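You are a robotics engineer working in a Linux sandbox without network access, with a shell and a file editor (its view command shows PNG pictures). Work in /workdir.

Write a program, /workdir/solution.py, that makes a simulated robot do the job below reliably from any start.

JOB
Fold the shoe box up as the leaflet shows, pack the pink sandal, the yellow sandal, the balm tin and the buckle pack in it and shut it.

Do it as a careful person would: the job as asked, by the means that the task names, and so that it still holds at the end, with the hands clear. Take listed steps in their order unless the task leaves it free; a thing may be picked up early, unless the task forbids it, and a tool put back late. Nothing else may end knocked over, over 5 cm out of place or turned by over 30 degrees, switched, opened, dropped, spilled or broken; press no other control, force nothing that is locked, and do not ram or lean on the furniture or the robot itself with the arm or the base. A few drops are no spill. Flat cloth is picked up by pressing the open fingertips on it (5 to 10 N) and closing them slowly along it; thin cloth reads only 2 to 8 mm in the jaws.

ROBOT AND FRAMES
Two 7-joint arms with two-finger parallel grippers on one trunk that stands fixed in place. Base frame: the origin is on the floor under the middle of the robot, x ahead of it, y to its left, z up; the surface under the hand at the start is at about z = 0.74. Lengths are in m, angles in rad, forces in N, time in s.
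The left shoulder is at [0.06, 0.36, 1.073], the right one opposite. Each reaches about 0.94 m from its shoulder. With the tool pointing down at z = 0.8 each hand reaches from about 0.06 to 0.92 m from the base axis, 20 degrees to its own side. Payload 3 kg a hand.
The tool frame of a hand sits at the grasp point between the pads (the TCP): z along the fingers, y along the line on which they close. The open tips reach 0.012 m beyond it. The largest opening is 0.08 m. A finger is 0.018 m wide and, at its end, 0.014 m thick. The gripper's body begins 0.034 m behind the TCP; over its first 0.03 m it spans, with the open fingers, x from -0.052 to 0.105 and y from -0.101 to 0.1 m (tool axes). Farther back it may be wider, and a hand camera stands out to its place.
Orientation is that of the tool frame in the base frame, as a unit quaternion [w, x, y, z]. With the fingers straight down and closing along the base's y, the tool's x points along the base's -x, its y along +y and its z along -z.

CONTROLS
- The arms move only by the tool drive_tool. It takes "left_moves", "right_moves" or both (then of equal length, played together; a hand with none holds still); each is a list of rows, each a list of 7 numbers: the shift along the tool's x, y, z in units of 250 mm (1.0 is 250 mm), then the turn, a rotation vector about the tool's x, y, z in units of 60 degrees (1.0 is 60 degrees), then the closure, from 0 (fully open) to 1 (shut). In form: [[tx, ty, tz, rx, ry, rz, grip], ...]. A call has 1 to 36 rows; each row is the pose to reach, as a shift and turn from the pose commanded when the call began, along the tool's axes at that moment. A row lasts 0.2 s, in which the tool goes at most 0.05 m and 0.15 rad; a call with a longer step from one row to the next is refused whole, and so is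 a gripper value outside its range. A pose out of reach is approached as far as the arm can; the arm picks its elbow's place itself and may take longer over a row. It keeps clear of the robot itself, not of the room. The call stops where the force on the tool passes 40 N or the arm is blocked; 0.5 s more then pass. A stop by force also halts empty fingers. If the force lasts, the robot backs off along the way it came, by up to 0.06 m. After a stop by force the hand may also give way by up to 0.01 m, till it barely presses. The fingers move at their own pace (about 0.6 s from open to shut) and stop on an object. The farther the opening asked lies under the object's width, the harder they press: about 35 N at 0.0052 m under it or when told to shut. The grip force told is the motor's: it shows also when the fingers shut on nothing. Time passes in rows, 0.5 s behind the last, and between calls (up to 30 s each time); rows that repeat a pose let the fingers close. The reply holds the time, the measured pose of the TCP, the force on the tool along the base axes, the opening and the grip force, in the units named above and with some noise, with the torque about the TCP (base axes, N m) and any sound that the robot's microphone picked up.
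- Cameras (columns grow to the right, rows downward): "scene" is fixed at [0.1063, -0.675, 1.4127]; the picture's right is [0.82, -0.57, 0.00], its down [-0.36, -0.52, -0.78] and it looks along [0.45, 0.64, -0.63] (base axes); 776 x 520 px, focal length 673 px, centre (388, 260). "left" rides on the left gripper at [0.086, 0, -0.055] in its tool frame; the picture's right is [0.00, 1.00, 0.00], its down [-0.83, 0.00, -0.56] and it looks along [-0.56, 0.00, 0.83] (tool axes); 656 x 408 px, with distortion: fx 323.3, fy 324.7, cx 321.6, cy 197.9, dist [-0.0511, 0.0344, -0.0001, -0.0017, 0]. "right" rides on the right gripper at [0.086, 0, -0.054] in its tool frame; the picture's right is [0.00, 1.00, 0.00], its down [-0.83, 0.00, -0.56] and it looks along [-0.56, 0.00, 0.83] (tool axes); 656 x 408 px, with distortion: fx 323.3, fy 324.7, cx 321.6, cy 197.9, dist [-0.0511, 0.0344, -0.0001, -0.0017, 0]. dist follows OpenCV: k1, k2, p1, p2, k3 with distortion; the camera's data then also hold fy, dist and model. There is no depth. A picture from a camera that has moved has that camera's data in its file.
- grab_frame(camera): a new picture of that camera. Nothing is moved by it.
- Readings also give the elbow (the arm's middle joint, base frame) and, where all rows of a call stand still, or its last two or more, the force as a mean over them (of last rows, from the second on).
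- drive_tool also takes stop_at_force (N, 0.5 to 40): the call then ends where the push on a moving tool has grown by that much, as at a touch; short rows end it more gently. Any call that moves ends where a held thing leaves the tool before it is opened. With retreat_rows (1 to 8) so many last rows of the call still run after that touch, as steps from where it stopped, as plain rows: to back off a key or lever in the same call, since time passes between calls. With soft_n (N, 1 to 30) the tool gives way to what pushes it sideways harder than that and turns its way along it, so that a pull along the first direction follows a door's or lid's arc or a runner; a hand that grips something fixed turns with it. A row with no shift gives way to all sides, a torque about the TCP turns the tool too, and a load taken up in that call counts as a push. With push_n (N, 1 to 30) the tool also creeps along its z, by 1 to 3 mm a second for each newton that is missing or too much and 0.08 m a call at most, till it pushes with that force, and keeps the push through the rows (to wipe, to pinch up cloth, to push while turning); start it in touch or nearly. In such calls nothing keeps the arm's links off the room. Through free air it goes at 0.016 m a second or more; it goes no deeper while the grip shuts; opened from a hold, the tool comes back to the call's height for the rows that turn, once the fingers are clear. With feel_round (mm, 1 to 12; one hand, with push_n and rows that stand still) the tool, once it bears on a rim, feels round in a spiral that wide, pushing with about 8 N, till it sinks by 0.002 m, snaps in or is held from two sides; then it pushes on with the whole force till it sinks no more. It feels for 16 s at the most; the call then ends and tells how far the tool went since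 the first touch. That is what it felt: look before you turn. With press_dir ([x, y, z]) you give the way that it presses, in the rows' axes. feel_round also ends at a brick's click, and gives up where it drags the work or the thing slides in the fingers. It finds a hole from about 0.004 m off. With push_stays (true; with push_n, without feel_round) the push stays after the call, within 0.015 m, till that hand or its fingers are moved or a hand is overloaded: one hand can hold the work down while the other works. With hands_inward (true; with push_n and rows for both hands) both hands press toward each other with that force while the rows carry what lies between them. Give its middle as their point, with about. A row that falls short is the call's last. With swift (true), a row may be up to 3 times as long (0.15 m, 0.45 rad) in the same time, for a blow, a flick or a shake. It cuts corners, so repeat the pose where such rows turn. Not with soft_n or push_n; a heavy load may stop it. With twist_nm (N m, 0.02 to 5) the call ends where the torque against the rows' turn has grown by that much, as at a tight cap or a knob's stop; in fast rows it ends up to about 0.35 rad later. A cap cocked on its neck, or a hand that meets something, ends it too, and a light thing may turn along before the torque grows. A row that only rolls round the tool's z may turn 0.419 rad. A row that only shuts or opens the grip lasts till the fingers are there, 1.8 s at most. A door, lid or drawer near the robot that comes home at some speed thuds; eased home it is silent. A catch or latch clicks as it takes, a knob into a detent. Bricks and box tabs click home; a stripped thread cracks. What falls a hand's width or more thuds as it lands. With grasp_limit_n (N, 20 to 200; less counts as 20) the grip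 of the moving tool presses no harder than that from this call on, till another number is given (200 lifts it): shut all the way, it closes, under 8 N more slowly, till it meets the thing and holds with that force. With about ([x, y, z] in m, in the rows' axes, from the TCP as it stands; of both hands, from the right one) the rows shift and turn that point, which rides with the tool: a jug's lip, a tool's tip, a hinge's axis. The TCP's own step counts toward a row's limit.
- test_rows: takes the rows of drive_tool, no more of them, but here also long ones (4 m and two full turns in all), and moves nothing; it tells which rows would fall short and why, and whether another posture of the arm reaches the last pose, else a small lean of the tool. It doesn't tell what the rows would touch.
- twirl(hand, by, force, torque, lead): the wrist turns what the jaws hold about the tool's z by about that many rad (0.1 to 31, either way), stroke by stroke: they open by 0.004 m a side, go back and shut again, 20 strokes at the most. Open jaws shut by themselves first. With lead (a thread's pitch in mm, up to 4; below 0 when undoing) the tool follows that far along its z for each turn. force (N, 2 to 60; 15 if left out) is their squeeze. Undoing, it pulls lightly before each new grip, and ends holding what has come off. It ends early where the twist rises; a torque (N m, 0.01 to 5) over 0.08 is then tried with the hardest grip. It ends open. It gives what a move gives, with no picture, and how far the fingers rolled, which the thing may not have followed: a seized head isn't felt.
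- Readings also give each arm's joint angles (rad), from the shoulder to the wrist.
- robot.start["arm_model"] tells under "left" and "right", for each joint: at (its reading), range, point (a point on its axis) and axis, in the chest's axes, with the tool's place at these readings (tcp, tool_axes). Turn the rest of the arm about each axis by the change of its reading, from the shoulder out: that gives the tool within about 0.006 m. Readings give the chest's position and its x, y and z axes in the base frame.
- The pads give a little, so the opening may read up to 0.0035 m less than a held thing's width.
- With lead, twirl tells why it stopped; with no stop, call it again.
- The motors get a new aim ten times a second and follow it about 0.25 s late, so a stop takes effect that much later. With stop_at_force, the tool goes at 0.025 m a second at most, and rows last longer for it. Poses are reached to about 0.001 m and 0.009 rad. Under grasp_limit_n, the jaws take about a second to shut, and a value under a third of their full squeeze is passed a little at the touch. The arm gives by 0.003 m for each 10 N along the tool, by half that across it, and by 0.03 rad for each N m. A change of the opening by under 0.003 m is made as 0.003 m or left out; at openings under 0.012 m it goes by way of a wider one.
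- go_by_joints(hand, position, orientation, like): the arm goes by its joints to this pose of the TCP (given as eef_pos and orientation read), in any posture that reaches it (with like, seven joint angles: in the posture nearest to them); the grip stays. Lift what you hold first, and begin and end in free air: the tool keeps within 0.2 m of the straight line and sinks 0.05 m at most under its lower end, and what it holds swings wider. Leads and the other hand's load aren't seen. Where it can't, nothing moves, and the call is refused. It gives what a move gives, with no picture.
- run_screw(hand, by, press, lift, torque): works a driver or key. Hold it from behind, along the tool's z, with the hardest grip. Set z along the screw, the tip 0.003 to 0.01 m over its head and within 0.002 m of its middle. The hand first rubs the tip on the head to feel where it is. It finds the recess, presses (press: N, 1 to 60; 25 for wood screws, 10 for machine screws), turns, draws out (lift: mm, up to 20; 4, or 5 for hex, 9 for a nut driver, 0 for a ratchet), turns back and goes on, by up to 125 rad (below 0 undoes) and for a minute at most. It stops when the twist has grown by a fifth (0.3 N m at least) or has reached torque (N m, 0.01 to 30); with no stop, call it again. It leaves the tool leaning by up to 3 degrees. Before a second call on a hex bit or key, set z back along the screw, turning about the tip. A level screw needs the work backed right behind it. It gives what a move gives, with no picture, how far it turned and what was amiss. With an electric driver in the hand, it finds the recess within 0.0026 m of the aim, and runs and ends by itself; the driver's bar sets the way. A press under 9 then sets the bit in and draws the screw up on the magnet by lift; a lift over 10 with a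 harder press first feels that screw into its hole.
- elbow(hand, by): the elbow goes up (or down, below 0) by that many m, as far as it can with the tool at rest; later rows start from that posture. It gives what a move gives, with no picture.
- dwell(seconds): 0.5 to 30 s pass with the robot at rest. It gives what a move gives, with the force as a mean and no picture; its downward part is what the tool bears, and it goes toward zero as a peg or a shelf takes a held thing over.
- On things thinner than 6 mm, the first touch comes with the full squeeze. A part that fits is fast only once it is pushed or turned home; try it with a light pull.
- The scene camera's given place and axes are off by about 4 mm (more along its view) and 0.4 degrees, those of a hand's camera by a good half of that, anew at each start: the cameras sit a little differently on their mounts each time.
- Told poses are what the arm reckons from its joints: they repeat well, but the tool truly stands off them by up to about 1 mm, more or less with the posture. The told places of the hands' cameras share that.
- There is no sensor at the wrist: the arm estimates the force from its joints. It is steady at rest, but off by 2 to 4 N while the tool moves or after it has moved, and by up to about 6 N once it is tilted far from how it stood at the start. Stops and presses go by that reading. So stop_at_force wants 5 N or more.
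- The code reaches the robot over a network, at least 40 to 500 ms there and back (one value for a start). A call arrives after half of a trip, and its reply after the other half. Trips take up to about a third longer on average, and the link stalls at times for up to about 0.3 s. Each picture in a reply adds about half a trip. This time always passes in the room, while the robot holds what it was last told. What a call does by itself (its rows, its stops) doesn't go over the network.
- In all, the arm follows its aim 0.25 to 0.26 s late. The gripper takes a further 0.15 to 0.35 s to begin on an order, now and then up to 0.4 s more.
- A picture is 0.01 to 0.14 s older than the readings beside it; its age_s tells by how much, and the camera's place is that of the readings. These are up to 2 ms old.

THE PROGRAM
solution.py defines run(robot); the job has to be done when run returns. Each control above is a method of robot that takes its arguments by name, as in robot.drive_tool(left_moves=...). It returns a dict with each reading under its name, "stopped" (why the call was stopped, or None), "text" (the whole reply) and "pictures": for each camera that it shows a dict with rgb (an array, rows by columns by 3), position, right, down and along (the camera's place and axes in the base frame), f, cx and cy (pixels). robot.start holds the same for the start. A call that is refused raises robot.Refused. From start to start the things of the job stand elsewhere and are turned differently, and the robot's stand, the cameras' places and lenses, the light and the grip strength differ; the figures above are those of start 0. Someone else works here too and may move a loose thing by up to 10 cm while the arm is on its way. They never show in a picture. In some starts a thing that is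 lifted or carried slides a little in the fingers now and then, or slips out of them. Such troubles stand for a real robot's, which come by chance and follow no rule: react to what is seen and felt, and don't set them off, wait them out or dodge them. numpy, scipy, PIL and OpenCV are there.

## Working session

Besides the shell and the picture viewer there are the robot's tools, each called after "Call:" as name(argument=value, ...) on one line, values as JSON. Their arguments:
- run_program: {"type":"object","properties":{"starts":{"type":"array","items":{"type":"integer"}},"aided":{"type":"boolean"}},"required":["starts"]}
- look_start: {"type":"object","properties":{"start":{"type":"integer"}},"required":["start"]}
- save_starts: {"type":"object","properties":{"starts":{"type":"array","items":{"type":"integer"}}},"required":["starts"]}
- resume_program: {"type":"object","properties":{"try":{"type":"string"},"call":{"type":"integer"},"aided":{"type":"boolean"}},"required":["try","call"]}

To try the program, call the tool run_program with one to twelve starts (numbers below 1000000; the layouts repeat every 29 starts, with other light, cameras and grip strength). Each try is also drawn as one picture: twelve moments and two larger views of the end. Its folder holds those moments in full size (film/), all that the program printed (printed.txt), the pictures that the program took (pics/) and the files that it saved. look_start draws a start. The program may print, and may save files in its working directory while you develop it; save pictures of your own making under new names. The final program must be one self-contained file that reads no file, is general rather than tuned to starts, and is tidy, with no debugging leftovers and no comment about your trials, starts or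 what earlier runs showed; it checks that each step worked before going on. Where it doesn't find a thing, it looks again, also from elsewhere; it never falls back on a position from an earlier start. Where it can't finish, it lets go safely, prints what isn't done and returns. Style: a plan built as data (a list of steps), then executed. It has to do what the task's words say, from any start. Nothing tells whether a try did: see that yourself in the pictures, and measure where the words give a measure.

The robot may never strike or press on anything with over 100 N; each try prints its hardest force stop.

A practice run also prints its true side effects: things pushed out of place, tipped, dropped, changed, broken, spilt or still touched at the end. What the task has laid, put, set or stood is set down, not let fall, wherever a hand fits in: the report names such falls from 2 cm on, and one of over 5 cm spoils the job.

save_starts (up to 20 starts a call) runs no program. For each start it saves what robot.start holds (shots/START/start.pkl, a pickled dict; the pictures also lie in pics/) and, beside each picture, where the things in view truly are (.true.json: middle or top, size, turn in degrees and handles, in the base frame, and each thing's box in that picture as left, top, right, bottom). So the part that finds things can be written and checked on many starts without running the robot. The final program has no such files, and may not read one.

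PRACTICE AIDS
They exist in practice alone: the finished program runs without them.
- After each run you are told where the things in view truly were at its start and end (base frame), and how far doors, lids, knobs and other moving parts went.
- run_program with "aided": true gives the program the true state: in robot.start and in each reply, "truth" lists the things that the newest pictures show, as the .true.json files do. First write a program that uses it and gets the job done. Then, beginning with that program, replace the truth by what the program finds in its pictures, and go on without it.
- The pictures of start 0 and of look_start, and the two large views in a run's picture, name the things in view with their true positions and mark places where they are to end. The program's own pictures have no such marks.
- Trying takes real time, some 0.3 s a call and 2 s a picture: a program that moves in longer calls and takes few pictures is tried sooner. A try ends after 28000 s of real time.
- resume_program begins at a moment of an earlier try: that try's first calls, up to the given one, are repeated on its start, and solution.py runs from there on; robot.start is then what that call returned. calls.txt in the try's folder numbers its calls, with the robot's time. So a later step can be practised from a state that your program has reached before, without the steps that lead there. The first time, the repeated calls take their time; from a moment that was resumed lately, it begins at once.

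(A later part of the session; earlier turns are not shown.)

```bash
cd /workdir; cat src/a_head.py src/b_view.py src/e_arms.py; cat src/i_pack.py
```

```text
"""Folds the shoe box from its flat blank, packs four things in it and shuts it.

Lengths are in mm and angles in degrees.  The room frame is the robot's base frame with its origin raised to the
table top.  The box frame has its origin under the middle of the box's floor, u pointing away from the robot and
v toward the front wall, which lies to the robot's left.
"""
from dataclasses import dataclass, replace

import cv2
import numpy as np
from scipy.optimize import least_squares
from scipy.spatial.transform import Rotation

TABLE_HEIGHT = 740.0
HANDS = ('left', 'right')


class Trouble(Exception):
    """A step did not work."""


def vec(*values):
    return np.array(values, float)


def sin(degrees):
    return np.sin(np.radians(degrees))


def cos(degrees):
    return np.cos(np.radians(degrees))


def wrap(degrees, period=360):
    return (degrees + period / 2) % period - period / 2


def turn_about(axis, degrees):
    return cv2.Rodrigues(np.asarray(axis, float) * np.radians(degrees))[0]


X, Y, Z = np.eye(3)


def rx(degrees):
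    return turn_about(X, degrees)


def ry(degrees):
    return turn_about(Y, degrees)


def rz(degrees):
    return turn_about(Z, degrees)


def placed(pose, points):
    """Takes points (2D or 3D) from the frame that stands at pose = (x, y, yaw) into the room."""
    points = np.asarray(points, float)
    size = points.shape[-1]
    return points @ rz(pose[2])[:size, :size].T + vec(pose[0], pose[1], 0)[:size]


def seen_from(pose, points):
    """The inverse of placed."""
    points = np.asarray(points, float)
    size = points.shape[-1]
    return (points - vec(pose[0], pose[1], 0)[:size]) @ rz(pose[2])[:size, :size]


def rectangle(x0, x1, y0, y1):
    return vec((x0, y0), (x1, y0), (x1, y1), (x0, y1))


def descend(cost, start, steps, halvings):
    """Pattern search; returns the best values and their cost."""
    best, steps = np.array(start, float), np.array(steps, float)
    lowest = cost(best)
    for _ in range(halvings):
        improved = True
        while improved:
            improved = False
            for step in np.vstack([np.diag(steps), -np.diag(steps)]):
                value = cost(best + step)
                if value < lowest:
                    best, lowest, improved = best + step, value, True
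        steps /= 2
    return best, lowest


# ---------------------------------------------------------------------------------------------------- pictures

class Chart:
    """A square grid laid over a part of the room's ground plan."""

    def __init__(self, x0, x1, y0, y1, cell):
        self.corner, self.cell = vec(x0, y0), cell
        self.points = np.dstack(np.meshgrid(np.arange(x0, x1, cell), np.arange(y0, y1, cell)))
        self.shape = self.points.shape[:2]

    @classmethod
    def around(cls, centre, radius, cell):
        return cls(centre[0] - radius, centre[0] + radius, centre[1] - radius, centre[1] + radius, cell)

    def cells(self, points):
        return ((np.asarray(points)[..., :2] - self.corner) / self.cell).astype(np.float32)

    def paint(self, polygons, margin=0):
        mask = np.zeros(self.shape, np.uint8)
        for polygon in polygons:
            cv2.fillPoly(mask, [np.round(self.cells(polygon) * 16).astype(np.int32)], 1, shift=4)
        return self.distance(mask) <= margin if margin else mask > 0

    def distance(self, mask):
        """How far each cell lies from the mask."""
        return cv2.distanceTransform((mask == 0).astype(np.uint8), cv2.DIST_L2, 5) * self.cell

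    def read(self, layer, points):
        return sample(layer, self.cells(points))


def sample(image, pixels):
    """The image's values at an array of (column, row); zero outside it."""
    flat = pixels.reshape(-1, pixels.shape[-2], 2).astype(np.float32)
    values = cv2.remap(np.asarray(image, np.float32), flat, None, cv2.INTER_LINEAR)
    return values.reshape(pixels.shape[:-1] + image.shape[2:])


@dataclass
class Camera:
    """What has been learnt of a camera: its error on the mount (shift, turn) and the table's tint in it."""
    mount: np.ndarray
    tint: np.ndarray = None


class View:
    """One picture of a hand camera, with its colours told relative to the table's."""

    def __init__(self, camera, picture):
        self.camera = camera
        self.told_place = np.array(picture['position']) * 1000 - TABLE_HEIGHT * Z
        self.told_axes = np.array([picture['right'], picture['down'], picture['along']])
        self.focus = vec(picture['f'], picture['fy'])
        self.centre = vec(picture['cx'], picture['cy'])
        self.distortion = picture['dist']
        rgb = cv2.GaussianBlur(picture['rgb'].astype(np.float32), (0, 0), 0.8)
        self.light = np.log(rgb.mean(2) + 4)
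        self.green_over_red = rgb[..., 1] - rgb[..., 0]
        tint = np.log((rgb[..., [0, 2]] + 4) / (rgb[..., [1]] + 4))
        if camera.tint is None:
            warm = (tint[..., 0] > -0.1) & (tint[..., 0] - tint[..., 1] > 0.15) & (rgb[..., 1] > 60)
            camera.tint = np.median(tint[warm], axis=0)
        red, blue = np.moveaxis(tint - camera.tint, 2, 0)
        self.teal = red < -0.35
        self.table = (np.hypot(red, blue) < 0.09) & (blue < 0.06) & (rgb[..., 1] > 25)
        self.colours = {
            'pink': np.clip(np.minimum(red / 0.25, blue / 0.15), 0, 1),
            'yellow': np.clip((-blue - 0.2 - 1.5 * np.maximum(red, 0)) / 0.3, 0, 1),
            'white': np.clip(blue / 0.16, -0.5, 1) * (red > -0.17) * (red < 0.2) * (rgb[..., 1] > 20),
        }

    def frame(self):
        shift, turn = np.split(self.camera.mount, 2)
        return self.told_place + shift @ self.told_axes, turn_about(turn, 1) @ self.told_axes

    def project(self, points):
        """Pixels of points in the room; points that are out of sight go far off the picture."""
        place, axes = self.frame()
        local = (points - place) @ axes.T
        x, y = np.moveaxis(local[..., :2] / np.maximum(local[..., 2:], 1), -1, 0)
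        k1, k2, p1, p2, k3 = self.distortion
        r2 = np.minimum(x * x + y * y, 2.5)
        radial = 1 + r2 * (k1 + r2 * (k2 + r2 * k3))
        bent = np.stack([x * radial + 2 * p1 * x * y + p2 * (r2 + 2 * x * x),
                         y * radial + 2 * p2 * x * y + p1 * (r2 + 2 * y * y)], -1)
        return np.where((r2 < 2.5)[..., None], bent * self.focus + self.centre, -1000)

    def charted(self, layer, chart, height=0):
        """A layer of the picture, laid out on the chart as if all it shows lay at this height."""
        return sample(layer, self.project(np.dstack([chart.points, np.full(chart.shape, height)])))

    def shadow(self, points, height=0):
        """The places at this height that lie in line with the points and the camera."""
        place = self.frame()[0]
        stretch = (place[2] - height) / np.maximum(place[2] - points[..., 2:], 15)
        return place[:2] + (points[..., :2] - place[:2]) * stretch


# ---------------------------------------------------------------------------------------------------- the arms

DOWN = np.diag([-1.0, 1.0, -1.0])                           # fingers down, closing along v, camera toward the robot
ACROSS = {'left': rz(-90) @ DOWN, 'right': rz(90) @ DOWN}   # fingers down, closing along u, camera on its own side
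WIDE = 80.0             # the jaws' largest opening
TIP = 12.0              # from the grasp point to the finger's end
FINGER = 14.0           # a finger's thickness
HALF_FINGER = 9.0       # half a finger's width
WRIST = 210.0           # from the grasp point back to the wrist
ORIGIN = vec(0, 0, 0)
ELBOW_OUT = [-1.87, 0.55, 2.01, 2.25, -0.53, 1.2, 0.41]     # joint angles of either arm


@dataclass(frozen=True)
class Pose:
    """A hand's grasp point, its turn and its opening."""
    place: np.ndarray
    turn: np.ndarray
    gap: float = WIDE

    @classmethod
    def with_point(cls, point, at, turn, gap):
        """The pose that puts a point of the hand (tool axes) at a place."""
        return cls(at - turn @ point, turn, gap)

    def shifted(self, x=0, y=0, z=0):
        return replace(self, place=self.place + (x, y, z))

    def at_height(self, z):
        return self.shifted(z=z - self.place[2])

    def opened(self, gap):
        return replace(self, gap=gap)

    def within(self, frame):
        """This pose, given in the frame (x, y, yaw), as a pose in the room."""
        return Pose(placed(frame, self.place), rz(frame[2]) @ self.turn, self.gap)

    def turn_to(self, other):
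        return Rotation.from_matrix(self.turn.T @ other.turn).as_rotvec(degrees=True)

    def toward(self, other, share):
        return Pose(self.place + share * (other.place - self.place), self.turn @ turn_about(self.turn_to(other), share),
                    self.gap + share * (other.gap - self.gap))


class Arms:
    """Drives the hands along lists of poses and keeps the last readings."""

    def __init__(self, robot):
        self.robot, self.reply, self.heard = robot, robot.start, ''
        self.aim = {hand: self.measured(hand) for hand in HANDS}

    def measured(self, hand):
        w, x, y, z = self.reply[f'{hand}_orientation']
        return Pose(np.array(self.reply[f'{hand}_eef_pos']) * 1000 - TABLE_HEIGHT * Z,
                    Rotation.from_quat([x, y, z, w]).as_matrix(), self.reply[f'{hand}_finger_gap'] * 1000)

    def force(self, hand):
        return np.array(self.reply[f'{hand}_force'])

    def call(self, control, **arguments):
        try:
            self.reply = getattr(self.robot, control)(**arguments)
        except self.robot.Refused as refusal:
            raise Trouble(f'the robot refused a move: {refusal}') from refusal
        self.heard += ''.join(line for line in self.reply['text'].splitlines() if line.startswith('heard'))

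    def wait(self, seconds):
        self.call('dwell', seconds=seconds)

    def rows_of(self, paths, step):
        """Cuts the paths, which are played together, into steps that fit in a row."""
        rows, last = [], {hand: self.aim[hand] for hand in paths}
        for k in range(max(map(len, paths.values()))):
            goal = {hand: path[min(k, len(path) - 1)] for hand, path in paths.items()}
            count = 1 + int(max(max(np.linalg.norm(goal[hand].place - last[hand].place) / step,
                                    np.linalg.norm(last[hand].turn_to(goal[hand])) / 7.5) for hand in paths) - 1e-6)
            rows += [{hand: last[hand].toward(goal[hand], (i + 1) / count) for hand in paths} for i in range(count)]
            last = goal
        return rows

    def attempt(self, paths, step=40, **options):
        """Drives along the paths; returns why the arms fell short of their end, or None."""
        rows = self.rows_of(paths, step)
        for first in range(0, len(rows), 36):
            batch = rows[first:first + 36]
            moves = {f'{hand}_moves': [[*map(float, self.aim[hand].turn.T @ (row[hand].place - self.aim[hand].place) / 250),
                                        *map(float, self.aim[hand].turn_to(row[hand]) / 60),
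                                        float(np.clip(1 - row[hand].gap / WIDE, 0, 1))] for row in batch] for hand in paths}
            self.call('drive_tool', **moves, **options)
            failure = self.reply['stopped'] or ('a pose is out of reach' if 'out of reach' in self.reply['text'] else None)
            for hand in paths:
                self.aim[hand] = batch[-1][hand]
                if failure:
                    self.aim[hand] = self.measured(hand).opened(self.aim[hand].gap)
                elif 'push_n' in options:
                    self.aim[hand] = replace(self.aim[hand], place=self.measured(hand).place)
            if failure:
                return failure
        return None

    def drive(self, paths, step=40, **options):
        failure = self.attempt(paths, step, **options)
        if failure:
            raise Trouble(failure)

    def settle(self, hands):
        """In free air a hand stands where it is told to, which shows how far a press has shifted its aim."""
        for hand in hands:
            aim, measured = self.aim[hand], self.measured(hand)
            if np.linalg.norm(aim.place - measured.place) > 1.2:
                self.aim[hand] = replace(self.aim[hand], place=measured.place)
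            if np.linalg.norm(aim.turn_to(measured)) > 0.7:
                self.aim[hand] = replace(self.aim[hand], turn=measured.turn)

    def lift(self, hands, height):
        low = [hand for hand in hands if self.aim[hand].place[2] < height - 5]
        if low:
            self.attempt({hand: [self.aim[hand].at_height(height)] for hand in low})
            self.settle(low)

    def travel(self, goals, height=110):
        """Takes hands to their goals through free air, at no less than this height."""
        self.lift(goals, height)
        paths = {}
        for hand, goal in goals.items():
            over = goal.at_height(max(goal.place[2], height))
            halfway = self.aim[hand].toward(over, 0.5)
            if np.linalg.norm(self.aim[hand].turn_to(over)) > 120:
                halfway = replace(halfway, turn=rz((wrist_yaw(hand, self.aim[hand]) + wrist_yaw(hand, over)) / 2) @ DOWN)
            paths[hand] = [halfway, over, goal]
        self.drive(paths)
        self.settle(goals)

    def elbow_aside(self, hand):
        """How far the elbow stands outward of the upright plane through the shoulder and the wrist."""
        pose, shoulder = self.measured(hand), vec(*SHOULDER[hand], 0)
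        outward = np.cross(Z, pose.place - WRIST * pose.turn[:, 2] - shoulder) * np.sign(shoulder[1])
        return (np.array(self.reply[f'{hand}_elbow']) * 1000 - shoulder) @ outward / np.linalg.norm(outward)

    def raise_elbow(self, hand):
        """An upright elbow lets the hand work close to its own shoulder."""
        if abs(self.elbow_aside(hand)) > 130:
            self.call('elbow', hand=hand, by=0.3)

    def spread_elbow(self, hand):
        """An elbow turned outward leaves room for the other arm."""
        if not 90 < self.elbow_aside(hand) < 270:
            self.travel({hand: Pose(vec(540, SHOULDER[hand][1], 340), DOWN)}, 300)
            self.call('go_by_joints', hand=hand, position=self.reply[f'{hand}_eef_pos'],
                      orientation=self.reply[f'{hand}_orientation'], like=ELBOW_OUT)
            self.aim[hand] = self.measured(hand).opened(WIDE)


WRIST_MIDDLE = {'left': -60, 'right': 60}


def wrist_yaw(hand, pose):
    """The hand's turn about the vertical from DOWN, counted the way that its wrist can turn."""
    yaw = np.degrees(np.arctan2(-pose.turn[0, 1], pose.turn[1, 1]))
    return WRIST_MIDDLE[hand] + wrap(yaw - WRIST_MIDDLE[hand])


# ---------------------------------------------------------------------------------------------------- moving the things

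GRIP_HEIGHT = 20.0
GRIP_FORCE = 20
FINGERS = [rectangle(-11, 11, 17, 60), rectangle(-11, 11, -60, -17)]
HAND_OUTLINE = vec((32, 100), (-32, 100), (32, -100), (-32, -100), (52, 0), (-105, 22), (-105, -22), (32, 50), (32, -50))


def hand_for(pose):
    return 'left' if pose[1] > 0 else 'right'


def grip_pose(x, y, yaw, gap):
    return Pose(vec(x, y, GRIP_HEIGHT), rz(yaw) @ DOWN, gap)


def room_for_hand(job, name, hand, x, y, yaw):
    """The least room that the hand has round it when it grips at (x, y) with this yaw; below zero if it can't."""
    if abs(wrap(yaw - WRIST_MIDDLE[hand])) > 125:
        return -100
    others = [SHAPES[other].footprint(pose) for other, pose in job.things.items() if other != name]
    crowded = any(overlap(placed((x, y, yaw), finger), others) for finger in FINGERS)
    return ROOM.read(job.table.room, placed((x, y, yaw), HAND_OUTLINE)).min().clip(max=30) - 35 * crowded


def locate(job, name):
    """Looks at a thing from close above; if it is not where it was, looks all over the table."""
    shape = SHAPES[name]
    for search in (False, True, True):
        if search and job.find_things(job.survey_views(), [name]):
            continue
        pose = job.things[name]
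        hand = hand_for(pose)
        over = pose[:2] - SHOULDER[hand]
        over = SHOULDER[hand] + over * min(1, (REACH - 60) / np.linalg.norm(over))
        job.arms.travel({hand: Pose(vec(min(over[0], job.table.leaflet_x - 20), over[1], 200), DOWN)}, job.safe_height())
        pose, likeness = spot(shape, job.view(hand), Chart.around(pose, 190, 2))
        if likeness > LIKE_ENOUGH:
            job.things[name] = pose
            return hand
    raise Trouble(f'the {name} is not found')


def pick(job, name):
    """Takes a thing up from the table; returns the hand and the thing's yaw less the hand's."""
    shape, arms = SHAPES[name], job.arms
    hand = locate(job, name)
    for _ in range(4):
        x, y, yaw = job.things[name]
        spacing = {'balm tin': 15, 'buckle pack': 90}.get(name, 180)
        twist = max(range(0, 360, spacing), key=lambda twist: room_for_hand(job, name, hand, x, y, yaw - twist)
                    - 0.05 * abs(wrap(yaw - twist - WRIST_MIDDLE[hand] / 2)) - 5 * (spacing == 90 and twist % 180 > 0))
        arms.travel({hand: grip_pose(x, y, yaw - twist, WIDE).at_height(120)})
        pose, likeness = spot(shape, job.view(hand), Chart.around((x, y), 190, 2))
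        check(likeness > LIKE_ENOUGH - 0.1, f'the {name} is no longer under the hand')
        job.things[name] = pose = vec(*pose[:2], yaw + wrap(pose[2] - yaw, 360 if spacing == 180 else 180) * (spacing > 15))
        if np.hypot(*(pose[:2] - (x, y))) < 12 and abs(pose[2] - yaw) < 15:
            break
    width = shape.size[twist % 180 == 0]
    grip = grip_pose(*placed(pose, (0, -2 if spacing == 180 else 0)), pose[2] - twist, min(WIDE, width + 20))
    arms.drive({hand: [grip.shifted(z=50), grip.shifted(z=shape.size[2] - 4)]}, step=20)
    arms.drive({hand: [grip]}, step=4, stop_at_force=8)
    arms.drive({hand: [grip.opened(0)]}, grasp_limit_n=GRIP_FORCE)
    check(width - 20 < arms.measured(hand).gap < width + 4, f'the {name} is not in the jaws')
    job.carried = hand
    return hand, twist


def carry(job, name, hand, path):
    failure = job.arms.attempt({hand: [pose.opened(0) for pose in path]}, step=25)
    if job.arms.measured(hand).gap < 12:
        job.carried = None
        raise Trouble(f'the {name} has slipped out of the jaws')
    check(not failure, failure)


def set_down(job, name, hand, goal, height):
    """Carries the thing at this height to over the goal, lowers it till it stands and lets go."""
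    arms = job.arms
    start = arms.aim[hand].at_height(height)
    yaws = np.linspace(wrist_yaw(hand, start), wrist_yaw(hand, goal), 4)
    way = [replace(start.toward(goal.at_height(height), k / 3), turn=rz(yaw) @ DOWN) for k, yaw in enumerate(yaws)]
    carry(job, name, hand, way + [goal.shifted(z=18)])
    arms.attempt({hand: [goal.shifted(z=-1.5).opened(0)]}, step=4, stop_at_force=7)
    gap = arms.measured(hand).gap + 10
    job.carried = None
    arms.attempt({hand: [arms.aim[hand].opened(gap)] * 3})
    arms.drive({hand: [arms.aim[hand].opened(gap).at_height(110)]}, grasp_limit_n=200)
    arms.settle([hand])


def swept_zone(job):
    """The parts of the table that the box and the hands pass over in sliding and folding."""
    outline = cv2.convexHull(np.float32(np.vstack([panel.outline for panel in PANELS.values()]) * 1.04))[:, 0]
    way = slide_path(job.box.pose, job.work_pose)
    return work_zone(job.work_pose) + [placed(pose, polygon) for pose in way for polygon in (outline, rectangle(-40, 40, -395, 255))]


def parking_place(job, name, hand, twist):
    """The nearest pose of a thing that is out of the way and leaves room for the hand."""
    shape, pose = SHAPES[name], job.things[name]
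    others = [SHAPES[other].footprint(other_pose) for other, other_pose in job.things.items() if other != name]
    room = np.minimum(job.table.inland - 22, ROOM.distance(ROOM.paint(swept_zone(job) + others)) - 12)
    rim = np.vstack([np.linspace(a, b, 5) for a, b in zip(shape.footprint(ORIGIN), np.roll(shape.footprint(ORIGIN), 1, 0))])
    places = [(x, y) for x in range(260, 800, 12) for y in np.sign(SHOULDER[hand][1]) * np.arange(100, 480, 12)
              if 260 < np.hypot(*((x, y) - SHOULDER[hand])) < REACH - 40]
    candidates = [vec(*place, yaw + twist) for place in places for yaw in (pose[2] - twist, 0, 1.5 * WRIST_MIDDLE[hand])]
    for goal in sorted(candidates, key=lambda goal: np.hypot(*(goal - pose)[:2]) + 0.3 * abs(wrap(goal[2] - pose[2]))):
        if ROOM.read(room, placed(goal, rim)).min() > 0 and room_for_hand(job, name, hand, *goal[:2], goal[2] - twist) > 10:
            return goal
    raise Trouble(f'there is no free place for the {name}')


def clear_the_way(job):
    """Sets aside each thing that lies where the blank or the hands have to go."""
    for name in SHAPES:
        if name in job.things and overlap(SHAPES[name].footprint(job.things[name]), swept_zone(job)):
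            hand, twist = pick(job, name)
            goal = parking_place(job, name, hand, twist)
            set_down(job, name, hand, grip_pose(*goal[:2], goal[2] - twist, 0), GRIP_HEIGHT + 45)
            job.things[name] = goal
            locate(job, name)


def pack(job, name, u, v):
    """Puts a thing in the box at (u, v), the jaws closing along u."""
    job.look_from_lookout('left')
    hand, _ = pick(job, name)
    if hand == 'right':
        job.travel(left=job.lookout('left').shifted(y=110))
    goal = Pose(vec(u, v, GRIP_HEIGHT + 2 * HALF_CARD), ACROSS[hand], 0).within(job.box.pose)
    set_down(job, name, hand, goal, job.safe_height() + 15 if hand == 'right' else 105)
    job.travel(**{hand: job.lookout(hand)})
    del job.things[name]
    job.packed.append(name)


def part_sandals(job):
    """Opens the jaws between the sandals, which makes room for the small things."""
    job.look_from_lookout('left')
    between = Pose(vec(0, -5, TIP + 6), ACROSS['left'], 0)
    job.travel(left=between.at_height(100))
    job.go('left', [between.shifted(z=20), between], step=20)
    job.go('left', [between.opened(gap) for gap in (*range(10, 68, 6), 68, 68, 68, 40, 40, 40)] + [between.opened(40).at_height(110)])
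```

```bash
cd /workdir; cat src/g_fold.py src/h_lid.py
```

```text
# ---------------------------------------------------------------------------------------------------- folding

@dataclass(frozen=True)
class Fold:
    """A panel as the folding hand meets it: the pad of the outer finger works on its free edge.

    Places are given as (r, z): outward from the crease and up from the table."""
    name: str
    hand: str
    turn: np.ndarray
    length: float           # from the crease to the free edge
    along: float            # where along the crease the finger works
    hold: Hold
    table_z: float = 0.0    # the table's height as felt by this finger

    @property
    def outward(self):
        return PANELS[self.name].outward

    @property
    def pad_end(self):
        return vec(0, np.sign(self.outward @ self.turn[:, 1]) * WIDE / 2, TIP)

    def pad(self, r, z, tilt=2.5):
        """The pad's end at (r, z); the tilt keeps the other finger off the card."""
        axis = np.cross(Z, self.outward)
        at = self.outward * (PANELS[self.name].crease + r) + np.abs(axis) * self.along + (z + self.table_z) * Z
        return Pose.with_point(self.pad_end, at, turn_about(axis, tilt) @ self.turn, WIDE)

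    def pinning(self, r, z):
        """As pad, but with the other finger kept just over the card, so that only this panel can rise."""
        return self.pad(r, z, min(2.5, np.degrees(np.arcsin((4 - z) / (WIDE if z < 4 else WIDE + FINGER)))))

    def underside(self, distance, angle):
        return distance * cos(angle) + HALF_CARD * sin(angle), HALF_CARD + distance * sin(angle) - HALF_CARD * cos(angle)

    def arc(self, start, end, overlap, squeeze=0, tilt=lambda angle: 3, pace=8):
        """Takes the panel from one angle to another, the pad reaching beyond its edge by overlap."""
        poses = []
        for angle in np.linspace(start, end, int(abs(end - start) / pace) + 2):
            lean = tilt(angle)
            if angle < 90 - lean:
                r, z = self.underside(self.length, angle)
                r -= overlap * sin(lean) + squeeze * np.clip((60 - angle) / 40, 0, 1)
                poses.append(self.pad(r, max(z - overlap, 0), lean))
            else:
                poses.append(self.pad(*self.underside(self.length - overlap, angle), lean))
        return poses

    def under_edge(self, depth):
        """Slides the pad in along the table, against an edge that stands a little off it."""
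        places = [(6, 70), (6, 15), (6, 5), (6, 2), (4, 0.5)] + [(r, 0) for r in range(2, -depth - 1, -2)]
        return [self.pad(self.length + r, z) for r, z in places]


FOLDS = {fold.name: fold for fold in (
    Fold('near side', 'left', ACROSS['left'], 49.7, 58, ON_FLOOR),
    Fold('far side', 'left', ACROSS['left'], 49.7, 58, ON_FLOOR),
    Fold('front wall', 'left', DOWN, 103.5, 0, BETWEEN_SIDES),
    Fold('near wing', 'right', ACROSS['right'], 42, -250, ON_LID_ROOT),
    Fold('far wing', 'right', ACROSS['right'], 42, -250, ON_LID_ROOT),
    Fold('flap', 'right', DOWN, 41.3, 0, BY_FRONT_WALL))}
EDGE_PUSH = 13      # N; with less the pad slips off the edge, with more the blank slides away


def slide_path(start, goal):
    """Poses of the box on its way; it keeps away from the leaflet while it turns."""
    turn = wrap(goal[2] - start[2])
    count = int(np.hypot(*(goal - start)[:2]) / 8 + abs(turn) / 1.5) + 3
    return [start + share * vec(*(goal - start)[:2], turn) - 0.7 * abs(turn) * sin(180 * share) * X
            for share in np.linspace(0, 1, count)]


def is_square(job):
    error = job.box.pose - job.work_pose
    return (np.hypot(*error[:2]) < np.interp(job.work_pose[0], [375, 450], [12, 25]) and abs(wrap(error[2])) < 5
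            and job.table.margin(job.box.pose) > min(2, job.table.margin(job.work_pose) - 4))


def take_by_ends(job):
    """Takes the blank lightly between the pads of both hands, at its two ends; returns the hands' poses."""
    def pads(*places):
        return [[fold.pad(fold.length + r, z, 3) for r, z in places] for fold in (FOLDS['front wall'], FOLDS['flap'])]

    job.travel(**LOOKOUT)
    job.look(HANDS)
    job.travel(**{hand: path[0] for hand, path in zip(HANDS, pads((8, 60)))})
    job.go_both(*pads((8, 15), (8, 5), (8, 2), (5, 1.5), (2, 1.5), (1, 1.5)))
    for depth in (0.5, 1.3, 2.1, 2.9):
        job.go_both(*pads((-depth, 1.5)))
        if (job.arms.force('left') - job.arms.force('right')) @ rz(job.box.pose[2]) @ Y > 6:
            break
    return {hand: path[0] for hand, path in zip(HANDS, pads((-depth, 1.5)))}


def square_up(job):
    """Slides the box to where both hands can get at all its edges."""
    for _ in range(4):
        if is_square(job):
            return
        clear_the_way(job)
        if job.angle('front wall') > 80:
            job.hold(BY_FRONT_WALL)
            holding, loose = {'left': BY_FRONT_WALL.pose.opened(0)}, {'left': [BY_FRONT_WALL.pose.opened(30)] * 3}
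        else:
            holding = take_by_ends(job)
            loose = {hand: [pose.shifted(y=8 * np.sign(pose.place[1]))] for hand, pose in holding.items()}
        way = slide_path(job.box.pose, job.work_pose)
        job.arms.attempt({hand: [pose.within(frame) for frame in way] for hand, pose in holding.items()})
        job.box.pose = min(way, key=lambda frame: np.linalg.norm(holding['left'].within(frame).place - job.arms.aim['left'].place))
        for hand, path in loose.items():
            job.go(hand, path)
        job.travel(**{hand: job.lookout(hand) for hand in HANDS})
        job.look(HANDS)
    check(is_square(job), 'the box does not slide into place')


def take_hold(job, hold):
    square_up(job)
    job.hold(hold)


def edge_push(job, fold):
    return job.arms.force(fold.hand) @ rz(job.box.pose[2]) @ fold.outward


def bear_on_edge(job, fold, depth, z, push):
    """Moves the pad, which is this deep beyond the edge, on till it pushes hard enough; returns the new depth."""
    for _ in range(3):
        lacking = push - edge_push(job, fold)
        if lacking > 1:
            depth += np.clip(lacking / 1.5, 1.5, 3)
            job.work(fold.hand, [fold.pad(fold.length - depth, z)], step=1)
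    return depth


def lift_edge(job, fold, angle, pad=Fold.pad):
    """Presses the pad against the edge of a flat panel, so that friction lifts it, and lets it down again.

    The crease keeps a little of the bend, enough for the pad to get a good hold of the edge afterwards.  Returns
    the fold with the table's height as it was felt."""
    length, hand, depth = fold.length, fold.hand, 7
    job.travel(**{hand: fold.pad(length + 6, 70)})
    job.go(hand, [fold.pad(length + 6, z) for z in (15, 6, 3, 2, 1, 0, -1, -2, -2)])
    felt = job.arms.measured(hand)
    fold = replace(fold, table_z=float(np.clip((felt.place + felt.turn @ fold.pad_end)[2], -2, 2)))
    job.work(hand, [fold.pad(length + r, -0.8 - 0.7 * np.clip(-r / 5, 0, 1)) for r in (5, *range(3, -depth - 1, -1))])
    depth = bear_on_edge(job, fold, depth, -1.5, EDGE_PUSH - 1)
    for z in (0, 1.5, 3, 5, 8):
        depth += np.clip(0.7 + (EDGE_PUSH - edge_push(job, fold)) / 2.5, 0, 2)
        job.work(hand, [pad(fold, np.sqrt(length ** 2 - z ** 2) - depth, z)])
    angles = np.linspace(np.degrees(8 / length), angle, int(length * sin(angle) / 5))[1:]
    job.work(hand, [pad(fold, length * cos(a) - depth - 0.5, length * sin(a)) for a in angles])
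    job.go(hand, [pad(fold, length * cos(a) - 0.8 * depth, length * sin(a)) for a in np.linspace(angle, 4, 5)[1:]]
           + [pad(fold, length + r, length * sin(4)) for r in (-depth / 3, 7)])
    return fold


def prise(job, name):
    """Gets a flat panel off the table and bends it far enough to stay well open."""
    fold = FOLDS[name]
    if job.angle(name) > 15:
        return
    take_hold(job, fold.hold)
    job.expect({name: 5})
    fold = lift_edge(job, fold, 24, Fold.pinning if name == 'flap' else Fold.pad)
    job.look_from_lookout(fold.hand)
    job.expect({name: 22})
    job.travel(**{fold.hand: fold.pad(fold.length + 6, 70)})
    if name == 'flap':
        job.work(fold.hand, fold.under_edge(8))
        depth = bear_on_edge(job, fold, 8, 0, 11)
        edges = [(angle, *fold.underside(fold.length, angle)) for angle in range(12, 61, 6)]
        bend = [fold.pinning(r + max(z - 11, 0) * 7 / 94 - depth * np.clip((70 - angle) / 40, 0, 1), max(z - 7, 0))
                for angle, r, z in edges]
        job.go(fold.hand, bend + [fold.pinning(35, 29), fold.pinning(48, 20)])
    else:
        job.work(fold.hand, fold.under_edge(4) + fold.arc(12, 60, 7, squeeze=6)
                 + [fold.pad(fold.length - 2, 0.75 * fold.length), fold.pad(fold.length + 3, 70)])
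    job.look_from_lookout(fold.hand)
    job.let_go(fold.hold)
    check(job.angle(name) > 15, f'the {name} stays flat')


def swing(job, fold, angle, seconds, overlap=11):
    """Folds a panel that stands off the table over to an angle and keeps it there while its crease yields."""
    start, brisk = np.clip(job.angle(fold.name), 15, 75), min(angle, 138)
    r, z = fold.underside(fold.length, start)
    job.travel(**{fold.hand: fold.pad(r + 8, 70)})
    job.work(fold.hand, [fold.pad(r + 8, max(z - overlap, 3))] + fold.arc(start, brisk, overlap))
    for pose in fold.arc(brisk, angle, overlap, pace=6)[1:] if angle > brisk else []:
        job.work(fold.hand, [pose])
        if job.arms.force(fold.hand)[2] > 18:
            job.arms.wait(2)
    job.arms.wait(seconds)
    job.go(fold.hand, fold.arc(angle, 75, overlap, pace=15) + [fold.pad(22, 70)])


def crease_side(job, name):
    """Folds a side far over, so that it springs back to about upright."""
    take_hold(job, ON_LID)
    job.expect({name: 88} | {name.replace('side', ear): -20 for ear in ('front ear', 'back ear')})
    swing(job, replace(FOLDS[name], along=0), 166, 7)
    job.look_from_lookout('left')
    check(job.angle(name) > 78, f'the {name} does not stand')


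def fold_ear(job, name):
    """Sweeps an ear round into the box with the edge of a finger, and well beyond square."""
    side = name.split()[0] + ' side'
    end, way = PANELS[side].outward[0], PANELS[name].outward[1]
    hand, hold, arm, angle, seconds = ('left', ON_LID, 46, 135, 5) if way > 0 else ('right', ON_INNER_WALL, 42, 150, 8)
    take_hold(job, hold)
    crease = 106.5 + 32 / np.tan(np.radians(job.angle(side)))

    def finger(a, clear=0):
        reach, other_face = (arm, 0) if a <= 90 else (arm - FINGER, FINGER)
        u = crease - reach * sin(a) + (HALF_CARD + clear) * cos(a) - other_face
        v = 78.5 + reach * cos(a) + (HALF_CARD + clear) * sin(a) + HALF_FINGER
        return Pose(vec(end * (u - WIDE / 2), way * v, 24 + TIP), ACROSS[hand])

    start = min(-35, job.angle(name) - 5)
    job.expect({name: 85})
    job.travel(**{hand: finger(start, 12).shifted(z=60)})
    job.go(hand, [finger(start, 12)] + [finger(a) for a in np.linspace(start, angle, 15)])
    job.arms.wait(seconds)
    job.go(hand, [finger(a) for a in np.linspace(angle, 50, 6)] + [finger(50).shifted(z=60)])
    job.look_from_lookout(hand)
    check(job.angle(name) > 70, f'the {name} does not stay in')


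def raise_front(job):
    """Stands the front wall up, together with the wall top and the inner wall that hang on it."""
    fold = FOLDS['front wall']
    take_hold(job, fold.hold)
    if job.angle('front wall') > 25:
        return
    job.expect({'front wall': 1})
    fold = lift_edge(job, fold, 15)
    job.look_from_lookout('left')
    job.expect({'front wall': 40})
    job.travel(left=fold.pad(fold.length + 6, 70))
    job.work('left', fold.under_edge(4) + fold.arc(5, 88, 8, squeeze=4, tilt=lambda a: np.clip(a / 2 - 2, 3, 33), pace=3.5))
    job.go('left', [fold.pad(40, 85, 33), fold.pad(75, 65, 25), fold.pad(100, 65, 20), fold.pad(110, 120, 3)])
    job.look_from_lookout('left')
    check(job.angle('front wall') > 25, 'the front wall stays flat')


ROLL_GAP = 40.0
UNROLLED = {'front wall': 40, 'wall top': 0, 'inner wall': 0}
CURLED = {'front wall': 51, 'wall top': 37, 'inner wall': 58}
LOCKED = {'front wall': 89, 'wall top': 85, 'inner wall': 95}


def curl(job):
    return job.angle('wall top') + job.angle('inner wall')


def right_sides(job):
    """Sides that have sagged lift the ears into the inner wall's way."""
    for name in ('far side', 'near side'):
        job.expect({name: 90})
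        swing(job, replace(FOLDS[name], along=0), 97, 2)
        job.look_from_lookout('left')
    check(min(job.angle('far side'), job.angle('near side')) > 85, 'a side leans outward')


def behind_inner_wall(wall, bend):
    """The inner finger on the outside of the inner wall, which is bent so far from a front wall at this angle."""
    slope = wall + bend
    if slope <= 90:
        reach, to_pad, overlap = 47.7, FINGER, 12
    elif slope <= 180:
        reach, to_pad, overlap = np.interp(slope, [90, 180], [38, 32 + FINGER]), FINGER, 0
    else:
        reach, to_pad, overlap = 32, 0, 0
    v = 81.5 + 49 * cos(wall) + 6.8 * cos(wall + bend / 2) + reach * cos(slope) + HALF_CARD * sin(slope)
    z = HALF_CARD + 49 * sin(wall) + 6.8 * sin(wall + bend / 2) + reach * sin(slope) - HALF_CARD * cos(slope)
    return Pose(vec(0, v + to_pad + ROLL_GAP / 2, z - overlap + TIP), DOWN, ROLL_GAP)


def roll_in(job):
    """Pushes the front wall against the ears and rolls the inner wall over them; tells whether it went down."""
    bend = max(curl(job), 0) * (curl(job) > 15)
    rise = [behind_inner_wall(wall, bend) for wall in np.linspace(job.angle('front wall') - 10, 90, 12)]
    job.travel(left=rise[0].shifted(y=5, z=50))
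    job.go('left', [rise[0].shifted(y=5)] + rise)
    job.go('left', [behind_inner_wall(90, angle) for angle in (*np.arange(bend + 10, 95, 10), 95)], step=5)
    job.attempt('left', [behind_inner_wall(90, angle) for angle in (105, 115, 130)], step=5, stop_at_force=18)
    if job.arms.measured('left').place[2] > 54:
        return False
    return not job.attempt('left', [Pose(vec(0, 65, 20), DOWN, ROLL_GAP)] * 2, step=4)


def lock_tabs(job):
    """Pinches the double wall and rocks the hand, which walks the tabs over the floor till they click into the slots."""
    arms = job.arms
    for v, gap in ((67.5, 35), (70, 30), (72.5, 25), (76, 0)):
        job.attempt('left', [Pose(vec(0, v, 20), DOWN, gap)] * 2, step=4)
    for leans in [(4, 8, 12, 16, 8, 0)] + [(8, 18, 8, 0)] * 5:
        for lean in leans:
            outer_pad = vec(0, arms.measured('left').gap / 2, TIP)
            job.attempt('left', [Pose.with_point(outer_pad, vec(0, 83, 8), rx(-lean) @ DOWN, 0)] * 2, step=4)
        if 'click' in arms.heard:
            return


def close_front(job):
    """Rolls the inner wall in and locks it."""
    job.hold(ON_LID)
    if curl(job) < 150:
        right_sides(job)
        job.expect(LOCKED, CURLED, UNROLLED)
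        job.arms.heard = ''
        if roll_in(job):
            lock_tabs(job)
        last = job.arms.aim['left']
        job.arms.attempt({'left': [last.opened(WIDE)] * 4 + [last.opened(WIDE).at_height(110)]})
        job.look_from_lookout('left')
    check('click' in job.arms.heard and job.angle('front wall') > 83, 'the tabs have not clicked home')


def shift_for_wings(job):
    if job.work_pose[0] < 410:
        job.work_pose = job.table.work_pose([], cramped_y=110)
    square_up(job)


def crease_wing(job, name):
    take_hold(job, ON_LID_ROOT)
    job.expect({name: 98})
    swing(job, FOLDS[name], 168, 8, overlap=10)
    job.look_from_lookout('right')
    check(job.angle(name) > 87, f'the {name} does not stand')


def crease_flap(job):
    """Folds the flap only to square: it has to spring against the front wall to keep the lid shut."""
    take_hold(job, BY_FRONT_WALL)
    job.expect({'flap': 49})
    swing(job, FOLDS['flap'], 98, 2, overlap=10)
    job.look_from_lookout('right')
    job.let_go(BY_FRONT_WALL)
    check(job.angle('flap') > 35, 'the flap does not stand')


# ---------------------------------------------------------------------------------------------------- the lid

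LID = 153.0
WALL = 49.2
RAISED = {'back wall': 44, 'lid': 10}
SHUT = {'back wall': 89, 'lid': 92, 'flap': 87}
SPRUNG = {'back wall': 52, 'lid': 50, 'flap': 48}


def lid_point(wall, lid, distance=LID, outside=0):
    """A point of the lid, by its distance from the lid's crease, with the back wall and the lid at these angles."""
    slope = wall + lid
    return vec(0, -81.5 - WALL * cos(wall) - distance * cos(slope) - outside * sin(slope),
               HALF_CARD + WALL * sin(wall) + distance * sin(slope) - outside * cos(slope))


def raise_lid(job):
    """Lifts the lid by its flap, then pushes it on from behind, which creases the back wall and the lid."""
    take_hold(job, BY_FRONT_WALL)

    def on_flap(wall, lid, gap, distance=32):
        lean = np.interp(wall + lid, [0, 36, 66], [-6, -4, 18])
        return Pose(lid_point(wall, lid) + distance * vec(0, sin(lean), cos(lean)), rx(-lean) @ DOWN, gap)

    def behind(slope):
        lid = np.interp(slope, [10, 105, 120], [0, 15, 30])
        lean = np.interp(slope, [20, 60], [42, 32])
        if slope < 90 - lean:
            at = lid_point(slope - lid, lid, LID + HALF_CARD, HALF_CARD) - 15 * vec(0, -sin(lean), cos(lean))
        else:
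            at = lid_point(slope - lid, lid, LID - 15, HALF_CARD)
        return Pose.with_point(vec(-HALF_FINGER, 0, TIP), at, rx(lean) @ ACROSS['right'], 70)

    job.expect(RAISED, {'back wall': 0, 'lid': 0})
    if job.angle('back wall') < 15:
        job.travel(right=on_flap(0, 0, 70, 80))
        job.go('right', [on_flap(0, 0, gap) for gap in (70, 0, 0)])
        check(job.arms.measured('right').gap > 1, 'the flap is not in the jaws')
        job.go('right', [on_flap(wall, wall / 10, 0) for wall in range(4, 61, 4)])
        job.arms.wait(3)
        job.go('right', [on_flap(wall, 1, 0) for wall in (50, 40, 30)] + [on_flap(30, 1, 50)] * 2 + [on_flap(30, 1, 50, 90)])
        job.box.angles['back wall'] = 25
    job.travel(right=behind(20).shifted(y=-50, z=90))
    job.go('right', [behind(20).shifted(y=-20)] + [behind(slope) for slope in range(20, 116, 5)])
    job.arms.wait(8)
    job.go('right', [behind(slope) for slope in range(105, 34, -10)] + [behind(35).shifted(y=-50, z=30)])
    job.box.angles |= RAISED
    job.let_go(BY_FRONT_WALL)
    job.look_from_lookout('left')
    check(job.angle('back wall') > 25, 'the back wall stays flat')


LID_GAP = 60.0


def behind_lid(slope):
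    """The right hand's front finger pushing the outside of the lid, which stands at this slope."""
    wall = np.interp(slope, [50, 110], [42, 85])
    distance = np.interp(slope, [55, 90, 105], [149, 124, 109])
    return Pose.with_point(vec(0, LID_GAP / 2 + FINGER, TIP), lid_point(wall, slope - wall, distance, HALF_CARD), rx(50) @ DOWN, LID_GAP)


def astride_lid(rest, sink=0):
    """The right hand's rear finger behind the back wall, its front finger on the lid, which has this angle yet to go."""
    lean = rest + np.degrees(np.arcsin((8.7 * cos(rest) - 2 * sin(rest) + HALF_CARD - sink) / LID_GAP))
    return Pose.with_point(vec(0, -LID_GAP / 2, TIP), vec(0, -83.5, 42), rx(lean) @ DOWN, LID_GAP)


def felt_rest(job):
    """The angle that the lid has yet to go, as the finger on it tells."""
    hand = job.arms.measured('right')
    _, v, z = seen_from(job.box.pose, hand.place + hand.turn @ vec(0, hand.gap / 2, TIP)) - lid_point(90, 0, 0)
    return np.degrees(np.arctan2(z - HALF_CARD, v))


def in_front(v, z, lean):
    """The left hand, leaning back from the box, with the edge of its fingertips at (v, z)."""
    return Pose.with_point(vec(-HALF_FINGER, 0, TIP), vec(0, v, z), rx(-lean) @ ACROSS['left'], LID_GAP)


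def on_flap(rest, bend):
    """The left fingertips on the middle of the flap, bent by so much, of a lid that has this angle yet to go."""
    slant, distance = bend - rest, min(29, 1.4 * rest)
    return in_front(-81.5 + LID * cos(rest) + distance * cos(slant) + HALF_CARD * sin(slant),
                    WALL + HALF_CARD + LID * sin(rest) - distance * sin(slant) + HALF_CARD * cos(slant), min(35, 6 + rest))


def shut_lid(job):
    """The right hand folds the lid over while the left backs the box, then tucks the flap in behind the front wall."""
    job.travel(**{hand: job.lookout(hand) for hand in HANDS})
    job.look(['left'])
    job.expect(SHUT, SPRUNG, RAISED | {'flap': 48})
    slope = job.angle('back wall') + job.angle('lid')
    if slope < 85:
        push = [behind_lid(slope) for slope in np.linspace(min(50, slope - 5), 105, 12)]
    else:
        push = [astride_lid(45).shifted(y=-y) for y in range(100, 30, -10)]
    job.travel(left=in_front(100, 80, 25), right=push[0].shifted(y=-60, z=30))
    job.go('left', [in_front(95, 35, 25), in_front(84, 35, 25)])
    job.go('right', [push[0].shifted(y=-15)] + push)
    PEEK(job, 'left', 'pushed')
    job.go('right', [astride_lid(45).shifted(y=-y) for y in (28, 0)], step=8)
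    PEEK(job, 'left', 'astride')
    job.go('left', [in_front(140, 35, 25), in_front(140, 140, 35)])
    job.go('right', [astride_lid(rest) for rest in (40, 36, 32, 28)])
    for bends in ((0, 30, 60), (75, 90), (100, 110)):
        PEEK(job, 'left', f'rest {felt_rest(job):.1f}')
        job.go('left', [on_flap(felt_rest(job), bend) for bend in bends], step=8)
    last = 28
    for rests in ((25, 22), (19, 17), (14, 12)):
        PEEK(job, 'left', f'rest {felt_rest(job):.1f}')
        lag, last = felt_rest(job) - last + 0.5, rests[-1]
        job.go_both([on_flap(rest + lag, 122 - rest / 2) for rest in rests], [astride_lid(rest) for rest in rests], step=6)
    PEEK(job, 'left', f'rest {felt_rest(job):.1f}')
    job.go('left', [in_front(80, 68, 18), in_front(140, 100, 18)], step=10)
    PEEK(job, 'left', f'rest {felt_rest(job):.1f}')
    job.go('right', [astride_lid(rest) for rest in (9, 6, 3, 0)] + [astride_lid(0, sink=3)] * 2)
    job.arms.wait(3)
    PEEK(job, 'left', f'rest {felt_rest(job):.1f}')
    job.go('right', [astride_lid(0).shifted(y=-5, z=5), astride_lid(0).shifted(y=-40, z=20), astride_lid(0).shifted(y=-90, z=60)])
    job.box.angles |= SPRUNG
    job.travel(**{hand: job.lookout(hand) for hand in HANDS})
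    job.look(HANDS)
    check(job.angle('back wall') + job.angle('lid') > 174, 'the lid has sprung open')
```

```bash
cd /workdir; cat tmp/shots.py tmp/sum.sh tmp/seg.sh tmp/sub.py build.py tools_truth.py; ls tmp; python3 tmp/shots.py 080_start14 3 0 1 2 3 4 5 6 7 8 9 10 11; cat runs/080_start14/notes.txt
```

```text
#!/usr/bin/env python3
# shots.py RUN cols idx idx ... [crop x0,y0,x1,y1] -> tmp/a.png
import sys, glob, pickle, cv2, numpy as np
d = glob.glob(f'/workdir/runs/{sys.argv[1]}*')[0]; S = pickle.load(open(d + '/shots.pkl', 'rb')); cols = int(sys.argv[2])
crop = [a for a in sys.argv[3:] if ',' in a]; ims = []
for i in [int(a) for a in sys.argv[3:] if ',' not in a]:
    im = cv2.imdecode(S[i]['pic']['rgb'], 1)[:, :, ::-1].copy()
    if crop:
        x0, y0, x1, y1 = map(int, crop[0].split(',')); im = cv2.resize(im[y0:y1, x0:x1], None, fx=656 / (x1 - x0), fy=656 / (x1 - x0), interpolation=cv2.INTER_CUBIC)
    cv2.putText(im, f"{i} {S[i]['cam']} @{S[i]['n']}", (5, 20), 0, 0.6, (0, 0, 255), 2); ims.append(im)
while len(ims) % cols: ims.append(np.zeros_like(ims[0]))
cv2.imwrite('/workdir/tmp/a.png', np.vstack([np.hstack(ims[i:i + cols]) for i in range(0, len(ims), cols)]))
#!/bin/bash
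# sum.sh n : troubles of the last n runs
date; for d in $(ls -dt /workdir/runs/*/ | head -${1:-1} | sort); do echo "== $(basename $d) $(cat $d/printed.txt | tail -1)"; awk '/^[0-9]+ @/{s=$1" "$2} /^>>|^ +!|box \[|Error/{print "  ["s"] "$0}' $d/notes.txt | grep -v -E "heard|touch|push grew" | cut -c1-${2:-170} | head -${3:-14}; done
#!/bin/bash
# seg.sh RUN from to : log lines of calls from..to
awk -v a=$2 -v b=$3 '/^[0-9]+ /{n=$1} n>=a && n<=b && !/^#    !/ && !/ pic /' /workdir/runs/$1*/log.txt | cut -c1-${4:-170}
def sub(path, a, b, n=1):
    path = '/workdir/src/' + path; s = open(path).read(); assert a in s, (path, a); open(path, 'w').write(s.replace(a, b) if n == 0 else s.replace(a, b, n))
def cut(path, a, b, new):
    path = '/workdir/src/' + path; s = open(path).read(); i = s.index(a); j = s.index(b, i) if b else len(s); open(path, 'w').write(s[:i] + new + s[j:])
#!/usr/bin/env python3
# build.py final | build.py [last=N] [from=RUN:STEP[,RUN:STEP..]] [call=N] [step=K] [peek=1] [extra=file]
import sys, glob, pickle, base64, zlib
parts = sorted(glob.glob('/workdir/src/[a-y]_*.py')); s = ''.join(open(p).read() for p in parts)
if sys.argv[1:] != ['final']:
    s += open('/workdir/src/z_dev.py').read(); a = dict(x.split('=') for x in sys.argv[1:])
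    if 'last' in a: s += f"LAST = {a['last']}\n"
    if 'peek' in a: s += 'PEEKING = True\n'
    if 'extra' in a: s += open(a['extra']).read()
    if 'from' in a:
        sts = []
        for item in a['from'].split(','):
            run, step = item.split(':'); d = sorted(glob.glob(f'/workdir/runs/{run}*'), key=len)[0]; st = pickle.load(open(d + '/states.pkl', 'rb'))['states'][int(step)]
            if 'call' in a: st['n'] = int(a['call']); st['aim'] = {}
            if 'step' in a: st['step'] = int(a['step'])
            st['clock'] = ([float(l.split()[1][:-1]) for l in open(d + '/log.txt') if l[0].isdigit() and ' pic ' not in l and int(l.split()[0]) <= st['n']] or [st.get('clock', 0)])[-1]
            sts.append(st); print('resume', d.split('/')[-1], 'call', st['n'])
        s += f"RESUME = {base64.b64encode(zlib.compress(pickle.dumps(sts)))!r}\n"
else: s = ''.join(l for l in s.splitlines(True) if not l.lstrip().startswith('PEEK('))
open('/workdir/solution.py', 'w').write(s); compile(s, 'solution.py', 'exec')
import json, glob, pickle, numpy as np
def truth(s):
    d={}
    for c in ('scene','left','right'):
        for t in json.load(open(f'shots/{s}/pics/000_{c}.true.json'))['things']:
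            d[t['name']]=t
    return d
if __name__=='__main__':
    names=set()
    for s in range(29):
        d=truth(s); names|=set(d)
        o=f'{s:2d} '
        for n in ('shoe box','box leaflet','pink sandal','yellow sandal','balm tin','buckle pack'):
            t=d.get(n)
            o+= (f"| {t['centre'][0]:.3f} {t['centre'][1]:+.3f} {t['yaw']:+4.0f} " if t else '|        none       ')
        print(o, d['shoe box']['size'], d['shoe box']['foot_top_z'])
    print(sorted(names))
    for n in ('box leaflet','pink sandal','yellow sandal','balm tin','buckle pack','shoe box inside'):
        print(n,{tuple(truth(s)[n]['size']) for s in range(29) if n in truth(s)})
a.png
air.py
air3.py
b.png
dry.pkl
dry.py
dry2.py
g.py
ik.py
last.sh
m.png
mkreach.py
r2.py
r3.py
rect.py
seg.sh
shots.py
show.py
strokes.py
sub.py
sum.sh
t1.py
t2.py
t3.py
t4.py
t5.py
t6.py
t7.py
top.py
v.py
x1.py
x2.py
0 @0 0s find the blank and the things
>> find the blank and the things: not found: balm tin
>> find the blank and the things: not found: balm tin
>> find the blank and the things: not found: balm tin
>> find the blank and the things: not found: balm tin
>> find the blank and the things: not found: balm tin
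>> find the blank and the things: not found: balm tin
FAILED
```

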